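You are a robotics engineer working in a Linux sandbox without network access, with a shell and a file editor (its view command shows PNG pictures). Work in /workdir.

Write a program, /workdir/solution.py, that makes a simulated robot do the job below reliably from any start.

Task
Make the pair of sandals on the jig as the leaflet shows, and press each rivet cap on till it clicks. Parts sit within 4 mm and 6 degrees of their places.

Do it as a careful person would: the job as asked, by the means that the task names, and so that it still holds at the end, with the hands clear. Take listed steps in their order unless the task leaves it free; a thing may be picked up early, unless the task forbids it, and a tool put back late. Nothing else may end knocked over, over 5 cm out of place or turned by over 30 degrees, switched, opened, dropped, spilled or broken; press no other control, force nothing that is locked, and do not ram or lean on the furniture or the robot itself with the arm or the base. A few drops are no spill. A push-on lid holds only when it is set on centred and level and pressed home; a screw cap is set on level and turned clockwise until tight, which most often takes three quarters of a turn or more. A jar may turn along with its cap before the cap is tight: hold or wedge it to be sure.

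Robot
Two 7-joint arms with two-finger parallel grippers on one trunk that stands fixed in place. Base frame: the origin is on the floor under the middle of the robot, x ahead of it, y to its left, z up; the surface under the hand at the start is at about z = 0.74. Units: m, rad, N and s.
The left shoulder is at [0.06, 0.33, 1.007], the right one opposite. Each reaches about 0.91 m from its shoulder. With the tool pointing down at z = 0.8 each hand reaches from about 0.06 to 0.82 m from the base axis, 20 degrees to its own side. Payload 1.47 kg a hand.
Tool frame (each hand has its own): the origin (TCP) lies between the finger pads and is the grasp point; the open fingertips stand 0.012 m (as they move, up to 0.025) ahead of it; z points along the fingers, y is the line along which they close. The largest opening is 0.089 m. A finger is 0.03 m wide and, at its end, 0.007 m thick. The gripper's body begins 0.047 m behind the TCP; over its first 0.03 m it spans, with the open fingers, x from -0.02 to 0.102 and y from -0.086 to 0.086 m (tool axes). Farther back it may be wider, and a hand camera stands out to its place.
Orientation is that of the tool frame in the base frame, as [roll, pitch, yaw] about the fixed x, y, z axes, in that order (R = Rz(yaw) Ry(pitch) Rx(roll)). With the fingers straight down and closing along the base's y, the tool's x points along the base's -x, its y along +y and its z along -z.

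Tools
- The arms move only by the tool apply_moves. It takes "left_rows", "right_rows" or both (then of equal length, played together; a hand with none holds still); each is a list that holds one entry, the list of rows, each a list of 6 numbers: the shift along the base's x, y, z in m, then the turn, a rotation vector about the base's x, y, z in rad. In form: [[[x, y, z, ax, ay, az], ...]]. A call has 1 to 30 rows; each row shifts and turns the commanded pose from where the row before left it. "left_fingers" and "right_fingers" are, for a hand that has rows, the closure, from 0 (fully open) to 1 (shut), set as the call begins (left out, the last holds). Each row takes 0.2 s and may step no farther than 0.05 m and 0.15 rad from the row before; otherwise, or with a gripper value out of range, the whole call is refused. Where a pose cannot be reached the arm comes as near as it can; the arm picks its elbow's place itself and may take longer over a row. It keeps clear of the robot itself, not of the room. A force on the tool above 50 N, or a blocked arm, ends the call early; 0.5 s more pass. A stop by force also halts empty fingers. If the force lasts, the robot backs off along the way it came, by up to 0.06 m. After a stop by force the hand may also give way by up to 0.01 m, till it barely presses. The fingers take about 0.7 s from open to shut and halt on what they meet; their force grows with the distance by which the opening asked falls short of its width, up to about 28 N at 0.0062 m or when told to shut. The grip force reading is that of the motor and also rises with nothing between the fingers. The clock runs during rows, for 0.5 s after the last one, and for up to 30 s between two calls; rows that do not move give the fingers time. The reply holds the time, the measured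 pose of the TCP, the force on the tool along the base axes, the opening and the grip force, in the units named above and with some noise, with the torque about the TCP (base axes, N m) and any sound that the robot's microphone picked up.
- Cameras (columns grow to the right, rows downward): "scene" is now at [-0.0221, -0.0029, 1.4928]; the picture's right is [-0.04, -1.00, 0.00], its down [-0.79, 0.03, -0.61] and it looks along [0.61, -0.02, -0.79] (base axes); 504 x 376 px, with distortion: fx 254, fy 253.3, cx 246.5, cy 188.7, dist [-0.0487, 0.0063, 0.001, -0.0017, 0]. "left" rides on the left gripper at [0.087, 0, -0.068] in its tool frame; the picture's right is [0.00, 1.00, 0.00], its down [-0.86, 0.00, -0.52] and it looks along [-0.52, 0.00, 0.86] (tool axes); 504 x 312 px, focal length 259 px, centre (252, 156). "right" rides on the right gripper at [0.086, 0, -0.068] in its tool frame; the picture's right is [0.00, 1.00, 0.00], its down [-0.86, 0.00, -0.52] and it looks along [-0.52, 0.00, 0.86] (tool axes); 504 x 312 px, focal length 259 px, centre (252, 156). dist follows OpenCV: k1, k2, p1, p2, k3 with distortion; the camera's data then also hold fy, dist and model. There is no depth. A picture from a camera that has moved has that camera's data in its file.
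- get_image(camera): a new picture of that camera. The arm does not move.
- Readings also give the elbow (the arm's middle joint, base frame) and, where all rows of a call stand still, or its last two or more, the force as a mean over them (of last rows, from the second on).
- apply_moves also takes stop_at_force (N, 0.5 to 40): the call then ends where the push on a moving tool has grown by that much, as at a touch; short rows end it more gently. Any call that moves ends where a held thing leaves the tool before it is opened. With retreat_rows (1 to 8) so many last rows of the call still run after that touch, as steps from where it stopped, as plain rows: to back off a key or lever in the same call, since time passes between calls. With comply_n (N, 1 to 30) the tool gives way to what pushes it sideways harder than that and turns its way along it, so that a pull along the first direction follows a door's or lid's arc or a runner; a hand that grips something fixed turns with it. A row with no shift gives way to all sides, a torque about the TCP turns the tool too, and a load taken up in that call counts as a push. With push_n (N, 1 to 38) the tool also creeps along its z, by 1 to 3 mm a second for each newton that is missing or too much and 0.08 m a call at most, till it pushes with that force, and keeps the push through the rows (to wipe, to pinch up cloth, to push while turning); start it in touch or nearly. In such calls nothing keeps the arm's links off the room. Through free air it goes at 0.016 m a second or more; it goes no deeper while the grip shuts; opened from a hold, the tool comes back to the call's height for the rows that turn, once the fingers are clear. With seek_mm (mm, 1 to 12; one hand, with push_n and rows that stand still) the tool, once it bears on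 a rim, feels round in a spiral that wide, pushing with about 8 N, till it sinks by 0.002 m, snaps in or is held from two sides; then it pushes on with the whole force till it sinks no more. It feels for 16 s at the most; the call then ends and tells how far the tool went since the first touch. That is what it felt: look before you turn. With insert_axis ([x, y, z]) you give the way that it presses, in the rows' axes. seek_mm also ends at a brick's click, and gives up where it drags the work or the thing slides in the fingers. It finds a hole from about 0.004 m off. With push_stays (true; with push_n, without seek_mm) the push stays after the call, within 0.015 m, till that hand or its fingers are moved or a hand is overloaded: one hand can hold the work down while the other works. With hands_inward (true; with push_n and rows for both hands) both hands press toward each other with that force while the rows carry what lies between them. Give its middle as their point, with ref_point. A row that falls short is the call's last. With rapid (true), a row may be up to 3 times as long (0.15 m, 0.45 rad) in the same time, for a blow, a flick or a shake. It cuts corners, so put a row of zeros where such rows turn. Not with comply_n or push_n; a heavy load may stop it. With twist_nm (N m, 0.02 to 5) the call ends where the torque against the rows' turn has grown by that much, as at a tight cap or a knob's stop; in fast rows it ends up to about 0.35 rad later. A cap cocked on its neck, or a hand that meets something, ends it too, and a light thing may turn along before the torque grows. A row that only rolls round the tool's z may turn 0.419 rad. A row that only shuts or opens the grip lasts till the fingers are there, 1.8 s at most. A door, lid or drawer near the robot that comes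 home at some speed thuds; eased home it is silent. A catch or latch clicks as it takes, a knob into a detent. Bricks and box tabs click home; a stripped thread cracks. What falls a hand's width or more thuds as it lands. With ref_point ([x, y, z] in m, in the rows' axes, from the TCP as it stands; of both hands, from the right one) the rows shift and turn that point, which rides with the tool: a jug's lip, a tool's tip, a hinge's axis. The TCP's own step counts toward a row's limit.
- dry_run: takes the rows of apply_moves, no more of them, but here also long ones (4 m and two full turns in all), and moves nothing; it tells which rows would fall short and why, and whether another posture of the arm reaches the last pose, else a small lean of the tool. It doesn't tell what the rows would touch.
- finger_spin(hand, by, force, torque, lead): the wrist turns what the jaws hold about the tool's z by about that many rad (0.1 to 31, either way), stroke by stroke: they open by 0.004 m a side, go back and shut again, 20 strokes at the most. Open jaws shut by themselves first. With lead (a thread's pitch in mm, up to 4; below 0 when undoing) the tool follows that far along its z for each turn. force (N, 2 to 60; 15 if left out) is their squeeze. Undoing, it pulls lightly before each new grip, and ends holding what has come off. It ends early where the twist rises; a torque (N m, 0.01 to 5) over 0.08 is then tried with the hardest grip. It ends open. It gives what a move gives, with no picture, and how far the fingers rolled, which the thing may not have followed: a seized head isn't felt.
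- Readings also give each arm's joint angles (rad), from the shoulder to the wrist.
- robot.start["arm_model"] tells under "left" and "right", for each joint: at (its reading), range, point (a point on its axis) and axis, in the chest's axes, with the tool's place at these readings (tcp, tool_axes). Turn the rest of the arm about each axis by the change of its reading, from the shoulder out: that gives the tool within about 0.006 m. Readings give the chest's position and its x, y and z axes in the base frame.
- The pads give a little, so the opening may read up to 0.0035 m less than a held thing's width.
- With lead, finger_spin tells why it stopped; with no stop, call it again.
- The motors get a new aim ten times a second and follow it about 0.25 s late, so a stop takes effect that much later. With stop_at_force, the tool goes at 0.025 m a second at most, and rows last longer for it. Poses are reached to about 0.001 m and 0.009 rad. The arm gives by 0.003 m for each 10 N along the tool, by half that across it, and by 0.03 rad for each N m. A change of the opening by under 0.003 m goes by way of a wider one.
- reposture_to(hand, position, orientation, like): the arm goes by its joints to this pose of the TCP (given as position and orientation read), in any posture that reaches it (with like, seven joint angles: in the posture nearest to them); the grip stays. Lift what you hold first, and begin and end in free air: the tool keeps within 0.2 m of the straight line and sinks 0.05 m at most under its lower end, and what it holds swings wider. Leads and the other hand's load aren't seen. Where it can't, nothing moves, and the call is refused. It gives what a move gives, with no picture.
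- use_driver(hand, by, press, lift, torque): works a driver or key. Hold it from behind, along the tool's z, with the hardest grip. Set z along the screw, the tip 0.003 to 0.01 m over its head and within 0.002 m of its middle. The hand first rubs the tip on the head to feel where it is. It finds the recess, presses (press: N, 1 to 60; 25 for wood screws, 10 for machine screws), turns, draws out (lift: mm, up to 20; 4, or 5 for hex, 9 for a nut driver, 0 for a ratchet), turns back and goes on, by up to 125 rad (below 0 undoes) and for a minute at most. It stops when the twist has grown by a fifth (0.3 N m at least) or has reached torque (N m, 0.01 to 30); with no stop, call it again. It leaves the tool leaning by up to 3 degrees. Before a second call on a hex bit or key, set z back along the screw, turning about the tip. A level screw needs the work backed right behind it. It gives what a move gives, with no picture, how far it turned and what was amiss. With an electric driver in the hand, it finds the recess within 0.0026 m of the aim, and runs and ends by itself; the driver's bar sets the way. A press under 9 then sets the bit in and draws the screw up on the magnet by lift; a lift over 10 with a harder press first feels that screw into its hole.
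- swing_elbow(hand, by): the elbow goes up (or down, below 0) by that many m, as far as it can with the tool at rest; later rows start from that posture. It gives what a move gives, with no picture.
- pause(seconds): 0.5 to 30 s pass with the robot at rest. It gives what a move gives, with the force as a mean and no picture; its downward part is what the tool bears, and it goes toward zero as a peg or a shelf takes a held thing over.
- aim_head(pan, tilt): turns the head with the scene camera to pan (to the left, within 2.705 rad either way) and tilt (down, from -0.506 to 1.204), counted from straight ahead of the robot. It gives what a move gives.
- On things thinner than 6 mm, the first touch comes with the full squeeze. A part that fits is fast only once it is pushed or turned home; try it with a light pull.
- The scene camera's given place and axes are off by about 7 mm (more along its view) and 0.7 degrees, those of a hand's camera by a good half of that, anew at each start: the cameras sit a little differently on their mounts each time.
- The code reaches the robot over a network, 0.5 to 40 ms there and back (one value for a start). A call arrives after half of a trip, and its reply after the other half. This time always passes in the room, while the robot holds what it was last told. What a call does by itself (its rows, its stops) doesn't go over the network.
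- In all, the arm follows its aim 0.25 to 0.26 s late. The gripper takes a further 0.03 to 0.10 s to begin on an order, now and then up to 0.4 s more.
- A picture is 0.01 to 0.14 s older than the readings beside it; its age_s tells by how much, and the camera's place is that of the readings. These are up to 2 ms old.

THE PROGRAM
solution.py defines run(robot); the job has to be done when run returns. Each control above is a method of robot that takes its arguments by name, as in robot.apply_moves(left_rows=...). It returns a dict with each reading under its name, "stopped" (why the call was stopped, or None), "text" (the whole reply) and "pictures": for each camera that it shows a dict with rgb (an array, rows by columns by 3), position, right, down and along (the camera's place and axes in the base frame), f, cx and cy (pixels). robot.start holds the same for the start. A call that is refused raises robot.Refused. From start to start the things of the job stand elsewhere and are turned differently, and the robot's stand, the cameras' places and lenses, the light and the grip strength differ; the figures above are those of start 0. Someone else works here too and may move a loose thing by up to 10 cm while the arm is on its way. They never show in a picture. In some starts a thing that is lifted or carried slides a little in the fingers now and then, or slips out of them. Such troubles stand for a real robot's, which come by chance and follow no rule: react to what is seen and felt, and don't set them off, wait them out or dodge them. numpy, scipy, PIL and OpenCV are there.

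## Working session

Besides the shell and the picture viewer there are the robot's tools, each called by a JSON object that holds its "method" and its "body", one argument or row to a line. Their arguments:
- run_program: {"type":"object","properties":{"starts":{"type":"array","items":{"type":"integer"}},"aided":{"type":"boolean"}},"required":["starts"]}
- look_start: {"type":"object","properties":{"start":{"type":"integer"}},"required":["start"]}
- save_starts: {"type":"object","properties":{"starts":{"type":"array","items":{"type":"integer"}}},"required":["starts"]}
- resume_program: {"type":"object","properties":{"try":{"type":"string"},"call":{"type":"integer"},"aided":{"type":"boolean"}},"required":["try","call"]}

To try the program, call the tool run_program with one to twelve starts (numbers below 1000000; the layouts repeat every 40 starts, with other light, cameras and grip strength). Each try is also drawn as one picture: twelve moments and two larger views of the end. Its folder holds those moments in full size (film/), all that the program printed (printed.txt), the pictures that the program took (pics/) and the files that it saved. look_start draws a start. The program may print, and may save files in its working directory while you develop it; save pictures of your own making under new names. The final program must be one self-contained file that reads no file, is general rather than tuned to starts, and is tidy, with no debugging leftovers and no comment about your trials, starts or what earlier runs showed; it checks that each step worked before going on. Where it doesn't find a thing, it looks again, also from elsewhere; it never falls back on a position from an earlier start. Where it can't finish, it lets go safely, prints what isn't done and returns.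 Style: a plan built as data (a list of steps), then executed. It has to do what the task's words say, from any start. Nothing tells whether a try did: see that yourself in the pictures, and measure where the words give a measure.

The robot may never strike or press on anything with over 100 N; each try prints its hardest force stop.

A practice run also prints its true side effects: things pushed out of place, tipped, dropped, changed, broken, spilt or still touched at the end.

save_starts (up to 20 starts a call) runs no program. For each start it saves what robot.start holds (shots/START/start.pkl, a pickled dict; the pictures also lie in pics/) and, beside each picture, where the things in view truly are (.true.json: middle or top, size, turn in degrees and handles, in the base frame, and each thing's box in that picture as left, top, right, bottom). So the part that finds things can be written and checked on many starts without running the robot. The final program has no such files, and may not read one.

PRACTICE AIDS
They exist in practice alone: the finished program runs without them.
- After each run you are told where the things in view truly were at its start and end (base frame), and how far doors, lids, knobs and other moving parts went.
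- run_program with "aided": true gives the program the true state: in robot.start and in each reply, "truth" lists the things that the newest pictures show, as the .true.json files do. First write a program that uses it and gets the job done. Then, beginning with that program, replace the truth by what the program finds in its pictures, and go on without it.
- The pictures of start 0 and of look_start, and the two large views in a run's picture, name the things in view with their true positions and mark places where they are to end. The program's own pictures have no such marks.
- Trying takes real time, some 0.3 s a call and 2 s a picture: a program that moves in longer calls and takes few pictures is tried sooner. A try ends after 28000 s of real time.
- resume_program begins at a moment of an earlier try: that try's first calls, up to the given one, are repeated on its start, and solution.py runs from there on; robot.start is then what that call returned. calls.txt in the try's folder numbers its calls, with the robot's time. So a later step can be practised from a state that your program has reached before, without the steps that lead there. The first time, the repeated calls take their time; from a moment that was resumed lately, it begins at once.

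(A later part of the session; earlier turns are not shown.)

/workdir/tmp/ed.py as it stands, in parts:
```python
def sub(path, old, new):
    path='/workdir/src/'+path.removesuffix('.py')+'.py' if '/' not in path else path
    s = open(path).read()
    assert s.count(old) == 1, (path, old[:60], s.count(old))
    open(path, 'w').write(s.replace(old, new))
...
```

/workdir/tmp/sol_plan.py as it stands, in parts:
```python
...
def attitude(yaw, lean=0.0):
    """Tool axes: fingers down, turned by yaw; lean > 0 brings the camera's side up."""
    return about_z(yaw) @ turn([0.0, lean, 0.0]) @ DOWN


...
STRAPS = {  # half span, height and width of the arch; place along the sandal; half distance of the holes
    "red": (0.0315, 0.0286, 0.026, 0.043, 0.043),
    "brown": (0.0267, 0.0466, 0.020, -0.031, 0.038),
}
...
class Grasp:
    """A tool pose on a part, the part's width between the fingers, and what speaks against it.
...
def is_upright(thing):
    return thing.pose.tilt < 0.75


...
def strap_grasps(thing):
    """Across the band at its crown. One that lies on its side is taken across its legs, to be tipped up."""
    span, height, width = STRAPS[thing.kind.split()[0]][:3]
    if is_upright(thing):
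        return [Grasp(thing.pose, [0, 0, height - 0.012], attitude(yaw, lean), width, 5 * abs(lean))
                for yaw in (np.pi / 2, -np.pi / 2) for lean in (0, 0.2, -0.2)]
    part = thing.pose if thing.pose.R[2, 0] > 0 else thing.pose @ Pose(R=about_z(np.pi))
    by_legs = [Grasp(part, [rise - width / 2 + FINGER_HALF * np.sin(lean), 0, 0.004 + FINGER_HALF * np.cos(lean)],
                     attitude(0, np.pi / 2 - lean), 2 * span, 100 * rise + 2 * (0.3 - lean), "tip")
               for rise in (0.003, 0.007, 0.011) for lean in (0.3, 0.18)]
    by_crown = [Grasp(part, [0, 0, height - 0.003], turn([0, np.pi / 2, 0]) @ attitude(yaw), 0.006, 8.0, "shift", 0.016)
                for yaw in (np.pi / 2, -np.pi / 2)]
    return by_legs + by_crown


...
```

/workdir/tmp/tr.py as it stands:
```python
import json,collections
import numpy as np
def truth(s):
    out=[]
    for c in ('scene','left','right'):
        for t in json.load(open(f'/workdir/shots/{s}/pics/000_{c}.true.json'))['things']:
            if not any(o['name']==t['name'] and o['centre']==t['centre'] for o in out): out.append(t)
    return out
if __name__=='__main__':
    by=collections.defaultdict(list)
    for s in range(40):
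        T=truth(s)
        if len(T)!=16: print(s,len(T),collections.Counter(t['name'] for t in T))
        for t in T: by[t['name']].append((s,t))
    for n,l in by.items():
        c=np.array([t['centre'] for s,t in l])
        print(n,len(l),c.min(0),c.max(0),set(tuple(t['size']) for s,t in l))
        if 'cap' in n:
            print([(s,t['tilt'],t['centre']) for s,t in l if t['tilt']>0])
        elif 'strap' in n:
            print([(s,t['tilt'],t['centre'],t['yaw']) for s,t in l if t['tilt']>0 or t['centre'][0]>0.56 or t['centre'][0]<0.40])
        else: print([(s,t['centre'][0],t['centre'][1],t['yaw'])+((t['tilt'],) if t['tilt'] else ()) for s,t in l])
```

View /workdir/runs/029_start72/film.png

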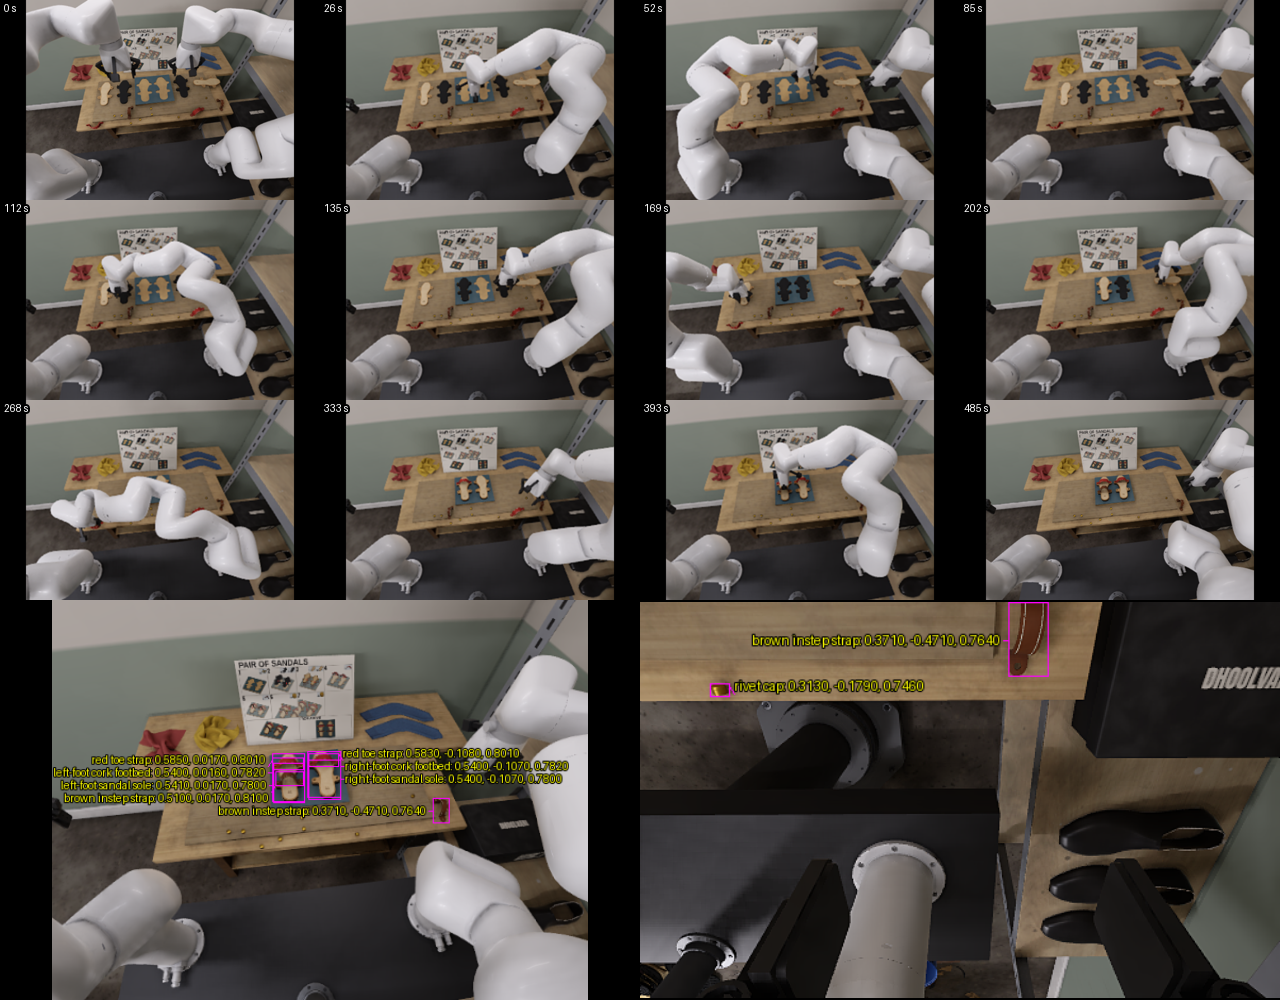

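```bash
cd /workdir && cat src/parts.py; cat tmp/plan40.py; cat tmp/ed.py; grep -n "def attitude" -A8 src/*.py; grep -n "def tip_depth" -A8 src/*.py
```

```text
from see import *

# ---------------------------------------------------------------- the parts
# Sandal axes: x from heel to toe, y to the left, z up from the underside. Outlines are the left foot's, in 0.1 mm.

OUTLINE = np.reshape([
    -997, 48, -997, -44, -986, -88, -976, -117, -962, -145, -945, -171, -922, -193, -858, -234, -799, -251,
    -572, -252, -498, -242, -470, -244, -457, -249, -435, -267, -420, -290, -414, -319, -411, -393, -408, -409,
    -394, -437, -372, -460, -345, -476, -313, -482, -282, -478, -254, -465, -231, -444, -215, -418, -208, -389,
    -206, -361, -208, -286, -205, -256, -201, -240, -185, -213, -173, -203, -147, -190, -118, -186, -89, -186,
    -17, -200, 136, -260, 283, -334, 306, -353, 323, -382, 331, -452, 342, -480, 361, -505, 388, -521, 402, -527,
    434, -531, 465, -525, 492, -510, 514, -487, 528, -459, 536, -415, 542, -402, 557, -377, 568, -369, 609, -352,
    696, -328, 766, -300, 833, -266, 910, -218, 958, -181, 968, -169, 997, -114, 997, 67, 993, 83, 967, 121,
    945, 142, 847, 212, 783, 251, 676, 304, 592, 337, 565, 351, 545, 373, 534, 401, 530, 446, 515, 488, 494, 509,
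    470, 525, 427, 534, 398, 529, 370, 516, 359, 507, 340, 483, 334, 470, 319, 413, 311, 399, 301, 386, 273, 370,
    245, 361, 156, 346, 98, 332, -31, 292, -101, 282, -102, 315, -112, 326, -127, 328, -137, 341, -151, 347,
    -188, 335, -205, 355, -214, 417, -229, 442, -250, 462, -261, 471, -290, 480, -320, 481, -349, 475, -363, 468,
    -387, 449, -403, 422, -412, 393, -415, 333, -425, 306, -443, 283, -469, 268, -484, 264, -620, 262, -650, 265,
    -710, 263, -799, 254, -842, 240, -870, 227, -908, 203, -942, 172, -960, 148, -975, 121], (-1, 2)) * 1e-4
LINER = np.reshape([
    -957, 32, -959, -28, -957, -43, -940, -101, -918, -140, -898, -162, -886, -172, -834, -202, -790, -213,
    -655, -215, -565, -213, -506, -203, -389, -175, -330, -166, -181, -149, -92, -147, -5, -162, 149, -223,
    296, -297, 311, -299, 626, -299, 671, -296, 741, -270, 835, -222, 909, -172, 932, -152, 941, -140, 955, -114,
    957, -99, 956, 65, 940, 89, 910, 121, 811, 188, 665, 265, 581, 298, 567, 301, 132, 297, 45, 273, -12, 254,
    -85, 238, -129, 230, -249, 220, -323, 218, -413, 219, -533, 226, -608, 227, -713, 223, -743, 218, -787, 214,
    -845, 197, -894, 164, -916, 143, -931, 117, -948, 76], (-1, 2)) * 1e-4
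SIDES = {"left": 1, "right": -1}
POSTS = np.array([[0.043, 0.043], [0.043, -0.043], [-0.031, 0.038], [-0.031, -0.038]])
POST_RADIUS, POST_TOP, HOLE_RADIUS = 0.0023, 0.030, 0.0033
SOLE_HEIGHT, BED_HEIGHT, EAR_HEIGHT, EAR_RADIUS = 0.0118, 0.010, 0.0024, 0.009
CAP_RADIUS, CAP_WALL, CAP_HEIGHT, CAP_BORE = 0.0064, 0.0077, 0.009, 0.0026
STRAPS = {  # half span, height and width of the arch; place along the sandal; half distance of the holes
    "red": (0.0315, 0.0286, 0.026, 0.043, 0.043),
    "brown": (0.0267, 0.0466, 0.020, -0.031, 0.038),
}
JIG_HALF, JIG_HEIGHT, POCKET_Y, POCKET_DEPTH, POCKET_PLAY = (0.118, 0.128), 0.020, 0.062, 0.004, 0.001
BOARD_X, BOARD_SIDE, BOARD_HEIGHT = (-0.2, 0.13), 0.4, 0.009  # like the table's edges, counted from the jig
TABLE_FRONT, TABLE_SIDE, RACK_END, RACK_SIDE = -0.242, 0.495, -0.037, -0.504


def for_side(outline, side):
    return outline if side == "left" else (outline * [1, -1])[::-1]


def jig_shape():
    shape = Shape()
    shape.add_rim(np.array([[1, 1], [-1, 1], [-1, -1], [1, -1]]) * JIG_HALF, 0, 1, "blue", True, 0.005)
    for side in SIDES:
        shape.add_rim(pocket_outline(side)[::-1], 0, 1, "blue", True)
    return shape


def pocket_outline(side):
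    points, along = resample(for_side(OUTLINE, side), 0.001)
    return points + POCKET_PLAY * along[:, ::-1] * [1, -1] + [0, SIDES[side] * POCKET_Y]


def add_posts(shape, low):
    for post in POSTS:
        shape.add_wall(circle(post, POST_RADIUS, 36), low, POST_TOP - 0.002, "brass", 4)
        shape.add_rim(circle(post, 0.0014), POST_TOP - 0.0005, 1, "brass", step=0.0012)
        shape.add_solid(circle(post, POST_RADIUS - 0.0004, 8), SOLE_HEIGHT, POST_TOP - 0.001)


def sole_shape(side, sunk=0.0):
    shape, outline = Shape(), for_side(OUTLINE, side)
    shape.add_rim(outline, SOLE_HEIGHT - 0.0003, 1, "black")
    shape.add_rim(outline, sunk + 0.0004, -1, "black")
    shape.add_solid(outline, sunk + 0.0004, SOLE_HEIGHT - 0.0003)
    add_posts(shape, SOLE_HEIGHT + 0.004)
    return shape


def footbed_shape(side, holes=True):
    shape = Shape()
    shape.add_rim(for_side(LINER, side), BED_HEIGHT + 0.0002, 1, "cream", True, 0.0025)
    for post in POSTS if holes else ():
        shape.add_rim(circle(post, HOLE_RADIUS + 0.0001)[::-1], BED_HEIGHT - 0.0002, 1, "light", True, 0.0013)
    shape.add_solid(for_side(OUTLINE, side), 0, BED_HEIGHT)
    return shape


def strap_shape(colour):
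    span, height, width, _, hole = STRAPS[colour]
    shape, band = Shape(), Pose(R=[[0, 0, 1], [1, 0, 0], [0, 1, 0]])
    arc = np.c_[np.cos(np.linspace(0, np.pi, 25)), np.sin(np.linspace(0, np.pi, 25))]
    outer, inner = (np.r_[[[a, 0]], arc * [a, b - 0.0035] + [0, 0.0035], [[-a, 0]]]
                    for a, b in ((span, height), (span - 0.0027, height - 0.0027)))
    for line in (outer, inner[::-1]):
        shape.add_wall(line, -width / 2, width / 2, colour, 5, band, False)
        for facing in (-1, 1):
            shape.add_rim(line, facing * width / 2, facing, colour, step=0.0025, frame=band, closed=False)
    shape.add_solid(np.r_[outer, inner[::-1]], -width / 2, width / 2, band)
    ear = np.r_[[[EAR_RADIUS, span]], arc[::2] * EAR_RADIUS + [0, hole], [[-EAR_RADIUS, span]]]
    eye = circle([0, hole], HOLE_RADIUS, 16)[::-1]
    for end in (Pose(), Pose(R=about_z(np.pi))):
        for facing, z in ((-1, 0), (1, EAR_HEIGHT)):
            shape.add_rim(ear, z, facing, colour, step=0.0018, frame=end, closed=False)
            shape.add_rim(eye, z, facing, colour, step=0.0013, frame=end)
        shape.add_solid(np.r_[ear, ear[:1], eye, eye[:1]], 0, EAR_HEIGHT, end)
    return shape


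def cap_shape():
    """Counted from the middle of its wall, with z toward the closed end."""
    shape, ring = Shape(), circle([0, 0], CAP_RADIUS, 32)
    for facing in (-1, 1):
        shape.add_rim(ring, facing * CAP_WALL / 2, facing, "brass", step=0.001)
    shape.add_wall(ring, -CAP_WALL / 2, CAP_WALL / 2, "brass", 6)
    shape.add_solid(ring[::2], -CAP_WALL / 2, CAP_WALL / 2)
    return shape


JIG = jig_shape()
SHAPES = {"cap": cap_shape(),
          **{f"{side} sole": sole_shape(side) for side in SIDES},
          **{f"{side} footbed": footbed_shape(side) for side in SIDES},
          **{f"{colour} strap": strap_shape(colour) for colour in STRAPS}}


def floor_under(jig, point):
    """The height of the jig, the board or the table at a place."""
    x, y, _ = jig.inv()(point)
    if abs(x) < JIG_HALF[0] and abs(y) < JIG_HALF[1]:
        return jig.p[2]
    on_board = BOARD_X[0] < x < BOARD_X[1] and abs(y) < BOARD_SIDE
    return jig.p[2] - JIG_HEIGHT - (0 if on_board else BOARD_HEIGHT)


def on_table(jig, point):
    x, y, _ = jig.inv()(point)
    return TABLE_FRONT - 0.03 < x < 0.26 and abs(y) < TABLE_SIDE + 0.03
import sys,types,pickle,time,os
import numpy as np
from tr import truth
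os.makedirs('/workdir/tmp/w',exist_ok=True); os.chdir('/workdir/tmp/w')
m=types.ModuleType('sol'); sys.modules['sol']=m
exec(compile(open('/workdir/tmp/sol_plan.py').read(),'sol_plan','exec'),m.__dict__); m.log=lambda *a:None
N={'left-foot sandal sole':'left sole','right-foot sandal sole':'right sole','left-foot cork footbed':'left footbed','right-foot cork footbed':'right footbed','red toe strap':'red strap','brown instep strap':'brown strap','rivet cap':'cap'}
class Looked(Exception): pass
def one(s):
    st=pickle.load(open(f'/workdir/shots/{s}/start.pkl','rb'))
    job=m.Job(types.SimpleNamespace(start=st)); T=truth(s)
    soles=[t for t in T if 'sandal sole' in t['name']]
    j=[t for t in T if 'jig' in t['name']]
    job.rig.jig=jig=m.Pose(np.r_[j[0]['centre'][:2],0.769]) if j else None
    if jig is None: job.locate_jig(); jig=job.rig.jig
    for t in T:
        if t['name'] not in N: continue
        k=N[t['name']]; R=m.about_z(np.radians(t['yaw']+90))
        if t['tilt']>135: R=R@m.DOWN
        elif t['tilt']>45: R=R@m.turn([0,np.pi/2,0])
        sh=m.SHAPES[k]; p=m.Pose(np.array(t['centre'])-R@sh.middle,R)
        p=p.raised(m.floor_under(jig,np.array(t['centre']))-p(sh.corners)[:,2].min())
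        job.loose.append(m.Thing(k,p))
    out=[]; t0=time.time()
    for h in job.hands.values():
        h.park=lambda *a:None; h.look=lambda:None
        def fly(p,h=h,**k): h.aim=p
        h.fly=fly
    for name,act,*a in m.plan():
        if act is not m.Job.fit: continue
        kind,side,post=(a+[None])[:3]; note=''
        for _ in range(5):
            try:
                thing=job.next_up(kind,side)
                seats=job.seats(kind,side,post,jig) if thing.kind==kind else []
                mv=job.choose(thing,seats); job.overlook(thing,mv); mv=job.choose(thing,seats)
            except m.Trouble as e: note+=f' !{e}'; break
            if mv is None: note+=f' !none for {thing.kind} at {np.round(thing.middle-jig.p,3)}'; job.loose.remove(thing); break
            job.loose.remove(thing); e1,e2=mv.hand.effort(mv.grasp.tool),mv.hand.effort(mv.goal)
            if max(e1,e2)>2.5: note+=f' effort({e1:.1f},{e2:.1f})'
            new=m.Thing(thing.kind,mv.goal@mv.grasp.hold); mv.hand.aim=mv.goal.raised(0.03)
            if mv.to_seat: job.built[kind,side,post]=new; break
            new=m.Thing(thing.kind,m.at_rest(new.pose)); job.loose.append(new)
            note+=f' {mv.hand.side[0]}-{mv.grasp.use}'+(f'({thing.kind})' if thing.kind!=kind else '')+(f'c{mv.grasp.cost:.0f}' if mv.grasp.use=='shift' and mv.grasp.cost>3 else '')
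        else: note+=' !loop'
        if note: out.append(f'{kind.replace("right ","r").replace("left ","l")}:{note}')
    print(s,np.round(jig.p[:2],2),f'{time.time()-t0:.0f}s',' | '.join(out),flush=True)
for s in sys.argv[1:]: one(int(s))
def sub(path, old, new):
    path='/workdir/src/'+path.removesuffix('.py')+'.py' if '/' not in path else path
    s = open(path).read()
    assert s.count(old) == 1, (path, old[:60], s.count(old))
    open(path, 'w').write(s.replace(old, new))
def between(path, start, end, new):
    path='/workdir/src/'+path.removesuffix('.py')+'.py' if '/' not in path else path
    s = open(path).read()
    i = s.index(start); j = s.index(end, i) if end else len(s)
    open(path, 'w').write(s[:i] + new + s[j:])
src/kin.py:21:def attitude(yaw, lean=0.0):
src/kin.py-22-    """Tool axes: fingers down, turned by yaw; lean > 0 brings the camera's side up."""
src/kin.py-23-    return about_z(yaw) @ turn([0.0, lean, 0.0]) @ DOWN
src/kin.py-24-
src/kin.py-25-
src/kin.py-26-def wrap(angle):
src/kin.py-27-    return (angle + np.pi) % (2 * np.pi) - np.pi
src/kin.py-28-
src/kin.py-29-
src/see.py:33:def tip_depth(opening):
src/see.py-34-    """How far the fingertips stand ahead of the TCP; the fingers swing on links."""
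src/see.py-35-    return np.sqrt(0.055 ** 2 - (opening / 2 - 0.0088) ** 2) - 0.030
src/see.py-36-
src/see.py-37-
src/see.py-38-def disc(size):
src/see.py-39-    return cv2.getStructuringElement(cv2.MORPH_ELLIPSE, (size, size))
src/see.py-40-
src/see.py-41-
```

```bash
cd /workdir && ./L 029_start52 | sed -n '/cap 2 of the right/,/cap 3 of the right/p' | cut -c1-260; grep -n -i refus runs/029_start59/log.txt runs/029_start72/log.txt | cut -c1-330
```

```text
== cap 2 of the right sandal (step 17, call 393, cpu 82)
      bore [ 1.   -0.02 -0.01] [array([], dtype=float64), array([], dtype=float64)]
   seen cap 0.82 [ 0.3865 -0.2236  0.746 ] tilt 90  None
      bore [ 1.    0.01 -0.02] [array([-0.05]), array([], dtype=float64)]
   seen cap 0.88 [ 0.3861 -0.2233  0.746 ] tilt 89 confirmed [0.94, 1.0]
move right cap aside [ 0.467 -0.146  0.776]
TROUBLE the fingers met something on their way down to the cap
   state 50 (at 50, call 404, cpu 85)
      bore [0.   0.01 1.  ] [array([], dtype=float64), array([-0.36])]
   seen cap 0.89 [ 0.3747 -0.1079  0.7434] tilt 0  None
      bore [ 0. -0.  1.] [array([], dtype=float64), array([-0.36, -0.08])]
   seen cap 0.87 [ 0.3743 -0.1072  0.7434] tilt 0 confirmed [0.91, 0.99]
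move right cap seat [ 0.632 -0.058  0.817]
TROUBLE the fingers did not close on the cap as they should
   state 51 (at 51, call 417, cpu 89)
      bore [ 1.   -0.01 -0.02] [array([], dtype=float64), array([], dtype=float64)]
   seen cap 0.78 [ 0.3865 -0.2235  0.746 ] tilt 90  None
      bore [ 1.   -0.02 -0.02] [array([-0.03]), array([], dtype=float64)]
   seen cap 0.86 [ 0.3864 -0.2234  0.746 ] tilt 88 confirmed [0.92, 1.0]
move left cap aside [ 0.467 -0.146  0.776]
   held cap 1.0 [-0.  -0.1  0.1  0.  -1.   0. ] [-13.1  -0.1  20. ]
   held cap 1.0 [-0.2 -0.   0.1  0.  -2.6 -0. ] [-13.3  -0.1  20.1]
      bore [ 1.   -0.02 -0.01] [array([], dtype=float64), array([], dtype=float64)]
   seen cap 0.86 [ 0.4798 -0.1478  0.755 ] tilt 90  None
      bore [ 1.   -0.02 -0.01] [array([], dtype=float64), array([0.33])]
   seen cap 0.82 [ 0.4795 -0.1481  0.755 ] tilt 89 confirmed [0.94, 0.94]
      bore [ 1.   -0.02 -0.01] [array([-0.07]), array([], dtype=float64)]
   seen cap 0.87 [ 0.4795 -0.1483  0.755 ] tilt 89 confirmed [0.92, 0.99]
move right cap aside [ 0.493 -0.154  0.772]
   held cap 1.0 [-0.4  0.  -1.4 -0.  -1.5 -0. ] [-10.7   0.   18.2]
   held cap 0.77 [-0.1 -0.   0.1  0.  -0.7  0. ] [-10.8   0.   18.3]
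      bore [-0.    0.01  1.  ] [array([], dtype=float64), array([-0.34])]
   seen cap 0.92 [ 0.4834 -0.1481  0.7524] tilt 0  None
      bore [-0.  0.  1.] [array([], dtype=float64), array([-0.35, -0.03])]
   seen cap 0.94 [ 0.4835 -0.148   0.7524] tilt 0 confirmed [1.0, 1.0]
move right cap seat [ 0.632 -0.058  0.817]
   held cap 1.0 [-0.3 -0.  -1.1 -0.  -0.3  0. ] [-7.1 -0.  21.7]
   held cap 1.0 [-0.1  0.   0.1 -0.   1.7 -0. ] [-7.3  0.  21.9]
   jig [ 0.2 -0.1 -0.   0.  -0.   0.4] 0.99
   held cap 0.95 [ 0.1  0.  -0.2 -0.  -1.9 -0. ] [-7.2  0.  21.7]
   jig [ 0.2  0.  -0.   0.  -0.   0.6] 1.0
   inserted [-0.9  0. ] [ 1.9  1.8  3.9  4.  -1.9  2.9]
   sought [-0.7  1.1 -1.   8.  -9.9  3.9] ['snap']
   pressed [-0.7  1.1 -1.   8.  -9.9  3.9] ['snap']
== cap 3 of the right sandal (step 18, call 490, cpu 131)
runs/029_start59/log.txt:346:   REFUSED reposture_to right [ 0.488 -0.249  0.884] [-3.14 -1.22 -2.09] [ 0.6  0.8 -0.2  1.4 -0.5  2.   2.6]  it found no way there; nothing moved
runs/029_start59/log.txt:347:   REFUSED reposture_to right [ 0.488 -0.249  0.884] [-3.14 -1.22 -2.09] [ 0.5  0.8  0.   1.4 -0.6  2.   2.7]  it found no way there; nothing moved
runs/029_start59/log.txt:559:   REFUSED reposture_to right [ 0.479 -0.248  0.884] [-3.14 -1.22 -1.57] [ 0.8  0.5 -0.2  1.9 -0.8  1.6  2.5]  it found no way there; nothing moved
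runs/029_start59/log.txt:560:   REFUSED reposture_to right [ 0.479 -0.248  0.884] [-3.14 -1.22 -1.57] [ 0.7  0.5  0.   1.9 -0.8  1.7  2.6]  it found no way there; nothing moved
runs/029_start72/log.txt:237:   REFUSED reposture_to right [0.396 0.265 0.952] [ 3.14  0.   -0.  ] [ 1.1  0.9  0.   0.8 -0.   1.5  1.1]  it found no way there; nothing moved
runs/029_start72/log.txt:238:   REFUSED reposture_to right [0.396 0.265 0.952] [-3.14  0.   -1.57] [ 1.1  0.9  0.   0.8 -0.   1.5  2.6]  it found no way there; nothing moved
```

```bash
cd /workdir && sed -n '/== cap 2 of the right/,/state 51/p' runs/029_start52/log.txt | cut -c1-240
```

```text
== cap 2 of the right sandal (step 17, call 393, cpu 82)
   t554.6 apply r n1 p[0.6336 0.0437 0.8845] w0.0248 f[-0.3 -0.4 -1.4] q[ 0.4  0.9  0.3  1.  -0.2  1.3 -0.9]   
   t557.3 repos r n0 p[ 0.4136 -0.2425  0.8843] w0.0248 f[-0.8 -0.8  0.5] q[ 0.1  0.   0.   2.2  0.3  1.3 -2.7]   
   t558.6 apply r n4 p[ 0.413  -0.2416  0.7966] w0.0888 f[-0.3  0.3  0.9] q[ 0.1  0.2  0.1  2.3  0.3  1.  -2.7] {'right_fingers': 0.0}  
   [pic v090 right]
      bore [ 1.   -0.02 -0.01] [array([], dtype=float64), array([], dtype=float64)]
   seen cap 0.82 [ 0.3865 -0.2236  0.746 ] tilt 90  None
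   t561.3 apply r n3 p[ 0.4134 -0.2424  0.8848] w0.0888 f[-0.1 -0.2 -0.5] q[ 0.   0.   0.   2.2  0.3  1.3 -2.7]   
   t562.5 repos r n0 p[ 0.3746 -0.2247  0.8845] w0.0888 f[-0.9 -0.1 -0.1] q[ 0.2 -0.4  0.2  2.6  0.1  0.8 -2.9]   
   t563.8 apply r n4 p[ 0.3737 -0.2254  0.8015] w0.0397 f[-0.1  0.2 -0.1] q[ 0.2 -0.1  0.2  2.7  0.   0.5 -2.9] {'right_fingers': 0.551}  
   [pic v091 right]
      bore [ 1.    0.01 -0.02] [array([-0.05]), array([], dtype=float64)]
   seen cap 0.88 [ 0.3861 -0.2233  0.746 ] tilt 89 confirmed [0.94, 1.0]
move right cap aside [ 0.467 -0.146  0.776]
   t565.9 apply r n2 p[ 0.3746 -0.2238  0.797 ] w0.0234 f[ 0.3 -0.8 -0.1] q[ 0.2 -0.1  0.2  2.7  0.   0.5 -2.8] {'right_fingers': 0.73}  
   t566.8 apply r n2 p[ 0.3744 -0.2225  0.7853] w0.0234 f[-0.8 -0.1  0. ] q[ 0.2 -0.1  0.2  2.7  0.   0.5 -2.8]   
   t568.2 apply r n6 p[ 0.375  -0.2229  0.7747] w0.0234 f[-0.7 -0.6 -0.1] q[ 0.2 -0.   0.2  2.7  0.   0.4 -2.8] {'stop_at_force': 6} stopped in row 5 (right hand): the force on the tool changed by as much as was asked; the commanded pose no
TROUBLE the fingers met something on their way down to the cap
   state 50 (at 50, call 404, cpu 85)
   t569.4 apply r n3 p[ 0.3756 -0.2222  0.8803] w0.0234 f[-0.4  0.2  0.2] q[ 0.2 -0.3  0.2  2.6  0.1  0.8 -2.9]   
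   t572.2 repos r n0 p[ 0.4033 -0.1259  0.8842] w0.0234 f[ 1.1 -0.4  0.3] q[ 0.2  0.1  0.2  2.2  0.4  1.2 -2.4]   
   t573.5 apply r n4 p[ 0.4025 -0.1238  0.7967] w0.0882 f[ 0.1 -0.1  0. ] q[ 0.2  0.3  0.2  2.2  0.4  1.  -2.5] {'right_fingers': 0.0}  
   [pic v092 right]
      bore [0.   0.01 1.  ] [array([], dtype=float64), array([-0.36])]
   seen cap 0.89 [ 0.3747 -0.1079  0.7434] tilt 0  None
   t575.5 apply r n3 p[ 0.4053 -0.1257  0.883 ] w0.0882 f[-0.1 -0.2  0.2] q[ 0.2  0.1  0.2  2.2  0.3  1.2 -2.4]   
   t576.7 repos r n0 p[ 0.3668 -0.1088  0.8838] w0.0882 f[ 0.5 -0.6 -0.2] q[ 0.3 -0.2  0.3  2.5  0.1  0.8 -2.6]   
   t578.0 apply r n4 p[ 0.3679 -0.1092  0.7936] w0.0400 f[-0.2 -0.3  0. ] q[ 0.3  0.   0.3  2.6 -0.   0.5 -2.5] {'right_fingers': 0.551}  
   [pic v093 right]
      bore [ 0. -0.  1.] [array([], dtype=float64), array([-0.36, -0.08])]
   seen cap 0.87 [ 0.3743 -0.1072  0.7434] tilt 0 confirmed [0.91, 0.99]
move right cap seat [ 0.632 -0.058  0.817]
   t580.1 apply r n2 p[ 0.3665 -0.106   0.7915] w0.0248 f[ 0.   1.1 -0.2] q[ 0.3  0.1  0.3  2.6 -0.   0.5 -2.5] {'right_fingers': 0.721}  
   t581.0 apply r n2 p[ 0.3659 -0.1082  0.7819] w0.0248 f[-0.6  0.  -0.4] q[ 0.3  0.1  0.3  2.6 -0.1  0.5 -2.5]   
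   t582.5 apply r n5 p[ 0.3657 -0.1072  0.7656] w0.0248 f[-0.2  0.2 -0.5] q[ 0.3  0.1  0.3  2.6 -0.1  0.4 -2.4] {'stop_at_force': 6}  
   t584.2 apply r n4 p[ 0.3657 -0.1073  0.7656] w0.0000 f[0.8 0.1 0.1] q[ 0.3  0.1  0.3  2.6 -0.1  0.4 -2.4] {'right_fingers': 1.0}  
   t585.5 apply r n3 p[ 0.3657 -0.1072  0.7656] w0.0246 f[0.2 0.4 0.1] q[ 0.3  0.1  0.3  2.6 -0.1  0.4 -2.4] {'right_fingers': 0.721}  
TROUBLE the fingers did not close on the cap as they should
   state 51 (at 51, call 417, cpu 89)
```

```bash
cd /workdir && ./L 029_start52 | grep -E "survey|== cap|confirmed|TROUBLE" | cut -c1-420; cat runs/029_start52/printed.txt | head; cat runs/029_start52/calls.txt | sed -n 400,420p | cut -c1-200
```

```text
survey [('right footbed', 0.98, [0.599, -0.283, 0.754], 0), ('left footbed', 0.97, [0.614, 0.482, 0.75], 6), ('left sole', 0.95, [0.599, 0.259, 0.763], 0), ('right sole',
   seen left sole 0.96 [0.5992 0.2589 0.7629] tilt 0 confirmed [0.97, 0.96]
   seen right sole 0.94 [ 0.5993 -0.151   0.763 ] tilt 0 confirmed [0.97, 0.93]
   seen left footbed 1.0 [0.6143 0.4829 0.7507] tilt 5 confirmed [1.0, 1.0]
   seen right footbed 1.0 [ 0.5998 -0.2831  0.7542] tilt 0 confirmed [1.0, 1.0]
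   seen red strap 0.96 [0.4397 0.3916 0.7627] tilt 0 confirmed [1.0, 0.98]
   seen red strap 0.95 [ 0.4402 -0.2827  0.7638] tilt 0 confirmed [1.0, 0.9]
   seen brown strap 0.93 [0.4155 0.2554 0.772 ] tilt 0 confirmed [1.0, 0.99]
   seen brown strap 0.94 [ 0.4311 -0.0752  0.7736] tilt 0 confirmed [1.0, 0.99]
== cap 1 of the left sandal (step 12, call 273, cpu 58)
   seen cap 0.92 [0.3906 0.3451 0.7524] tilt 0 confirmed [1.0, 0.99]
== cap 2 of the left sandal (step 13, call 296, cpu 62)
   seen cap 0.9 [0.3822 0.0726 0.7434] tilt 0 confirmed [1.0, 0.95]
== cap 3 of the left sandal (step 14, call 321, cpu 67)
   seen cap 0.91 [0.3922 0.0193 0.7524] tilt 0 confirmed [0.99, 0.99]
== cap 4 of the left sandal (step 15, call 345, cpu 71)
   seen cap 0.9 [ 0.3621 -0.013   0.7434] tilt 0 confirmed [1.0, 1.0]
== cap 1 of the right sandal (step 16, call 369, cpu 76)
   seen cap 0.92 [ 0.4758 -0.2367  0.7524] tilt 0 confirmed [1.0, 0.98]
== cap 2 of the right sandal (step 17, call 393, cpu 82)
   seen cap 0.88 [ 0.3861 -0.2233  0.746 ] tilt 89 confirmed [0.94, 1.0]
TROUBLE the fingers met something on their way down to the cap
   seen cap 0.87 [ 0.3743 -0.1072  0.7434] tilt 0 confirmed [0.91, 0.99]
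TROUBLE the fingers did not close on the cap as they should
   seen cap 0.86 [ 0.3864 -0.2234  0.746 ] tilt 88 confirmed [0.92, 1.0]
   seen cap 0.82 [ 0.4795 -0.1481  0.755 ] tilt 89 confirmed [0.94, 0.94]
   seen cap 0.87 [ 0.4795 -0.1483  0.755 ] tilt 89 confirmed [0.92, 0.99]
   seen cap 0.94 [ 0.4835 -0.148   0.7524] tilt 0 confirmed [1.0, 1.0]
== cap 3 of the right sandal (step 18, call 490, cpu 131)
   seen cap 0.92 [ 0.3622 -0.177   0.7434] tilt 0 confirmed [1.0, 0.99]
== cap 4 of the right sandal (step 19, call 514, cpu 135)
   seen cap 0.91 [ 0.3691 -0.0423  0.7434] tilt 0 confirmed [0.98, 1.0]
cap 2 of the right sandal: the fingers met something on their way down to the cap
cap 2 of the right sandal: the fingers did not close on the cap as they should
Both sandals are made.
400 563.8 s apply_moves
401 563.9 s get_image
402 565.9 s apply_moves
403 566.8 s apply_moves
404 568.2 s apply_moves
405 569.4 s apply_moves
406 572.2 s reposture_to
407 573.5 s apply_moves
408 573.5 s get_image
409 575.5 s apply_moves
410 576.7 s reposture_to
411 578.0 s apply_moves
412 578.0 s get_image
413 580.1 s apply_moves
414 581.0 s apply_moves
415 582.5 s apply_moves
416 584.2 s apply_moves
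417 585.5 s apply_moves
418 586.8 s apply_moves
419 590.5 s reposture_to
420 591.9 s apply_moves
```

```bash
cd /workdir && cat > tmp/e.py <<'EOF'
from ed import *
sub('grip','''    """Across the band at its crown. One that lies on its side is taken across its legs, to be tipped up."""
    span, height, width = STRAPS[thing.kind.split()[0]][:3]
    if is_upright(thing):
        return [Grasp(thing.pose, [0, 0, height - 0.012], attitude(yaw, lean), width, 5 * abs(lean))
                for yaw in (np.pi / 2, -np.pi / 2) for lean in (0, 0.2, -0.2, 0.45)]
''','''    """Across the band at its crown; across its legs to shift it, or to tip up one that lies on its side."""
    span, height, width = STRAPS[thing.kind.split()[0]][:3]
    if is_upright(thing):
        by_crown = [Grasp(thing.pose, [0, 0, height - 0.012], attitude(yaw, lean), width, 5 * abs(lean))
                    for yaw in (np.pi / 2, -np.pi / 2) for lean in (0, 0.2, -0.2, 0.45)]
        by_legs = [Grasp(thing.pose, [0, 0, 0.0045 + 0.009 * abs(lean)], attitude(yaw, lean), 2 * span - 0.001,
                         2 + 3 * abs(lean), "shift") for yaw in (0, np.pi) for lean in (0, 0.3, -0.3, 0.55)]
        return by_crown + by_legs
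''')
EOF
python3 tmp/e.py && python3 build.py grip,job dev && cp solution.py tmp/sol_plan.py && nproc && free -g | head -2 && cat tmp/tr.py && (time python3 tmp/plan40.py 32 & python3 tmp/plan40.py 38 & python3 tmp/plan40.py 39; wait)
```

```text
1886 lines
2
               total        used        free      shared  buff/cache   available
Mem:               3           0           3           0           0           3
import json,collections
import numpy as np
def truth(s):
    out=[]
    for c in ('scene','left','right'):
        for t in json.load(open(f'/workdir/shots/{s}/pics/000_{c}.true.json'))['things']:
            if not any(o['name']==t['name'] and o['centre']==t['centre'] for o in out): out.append(t)
    return out
if __name__=='__main__':
    by=collections.defaultdict(list)
    for s in range(40):
        T=truth(s)
        if len(T)!=16: print(s,len(T),collections.Counter(t['name'] for t in T))
        for t in T: by[t['name']].append((s,t))
    for n,l in by.items():
        c=np.array([t['centre'] for s,t in l])
        print(n,len(l),c.min(0),c.max(0),set(tuple(t['size']) for s,t in l))
        if 'cap' in n:
            print([(s,t['tilt'],t['centre']) for s,t in l if t['tilt']>0])
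        elif 'strap' in n:
            print([(s,t['tilt'],t['centre'],t['yaw']) for s,t in l if t['tilt']>0 or t['centre'][0]>0.56 or t['centre'][0]<0.40])
        else: print([(s,t['centre'][0],t['centre'][1],t['yaw'])+((t['tilt'],) if t['tilt'] else ()) for s,t in l])
39 [0.54 0.06] 42s red strap: r-shiftc4 | cap: !no cap is to be seen | cap: !no cap is to be seen | cap: !no cap is to be seen
38 [0.54 0.01] 49s brown strap: r-shiftc4
32 [ 0.54 -0.04] 112s red strap: l-tip | brown strap: r-shiftc4 | cap: r-tip
real	1m54.948s
user	1m38.839s
sys	0m0.203s
```

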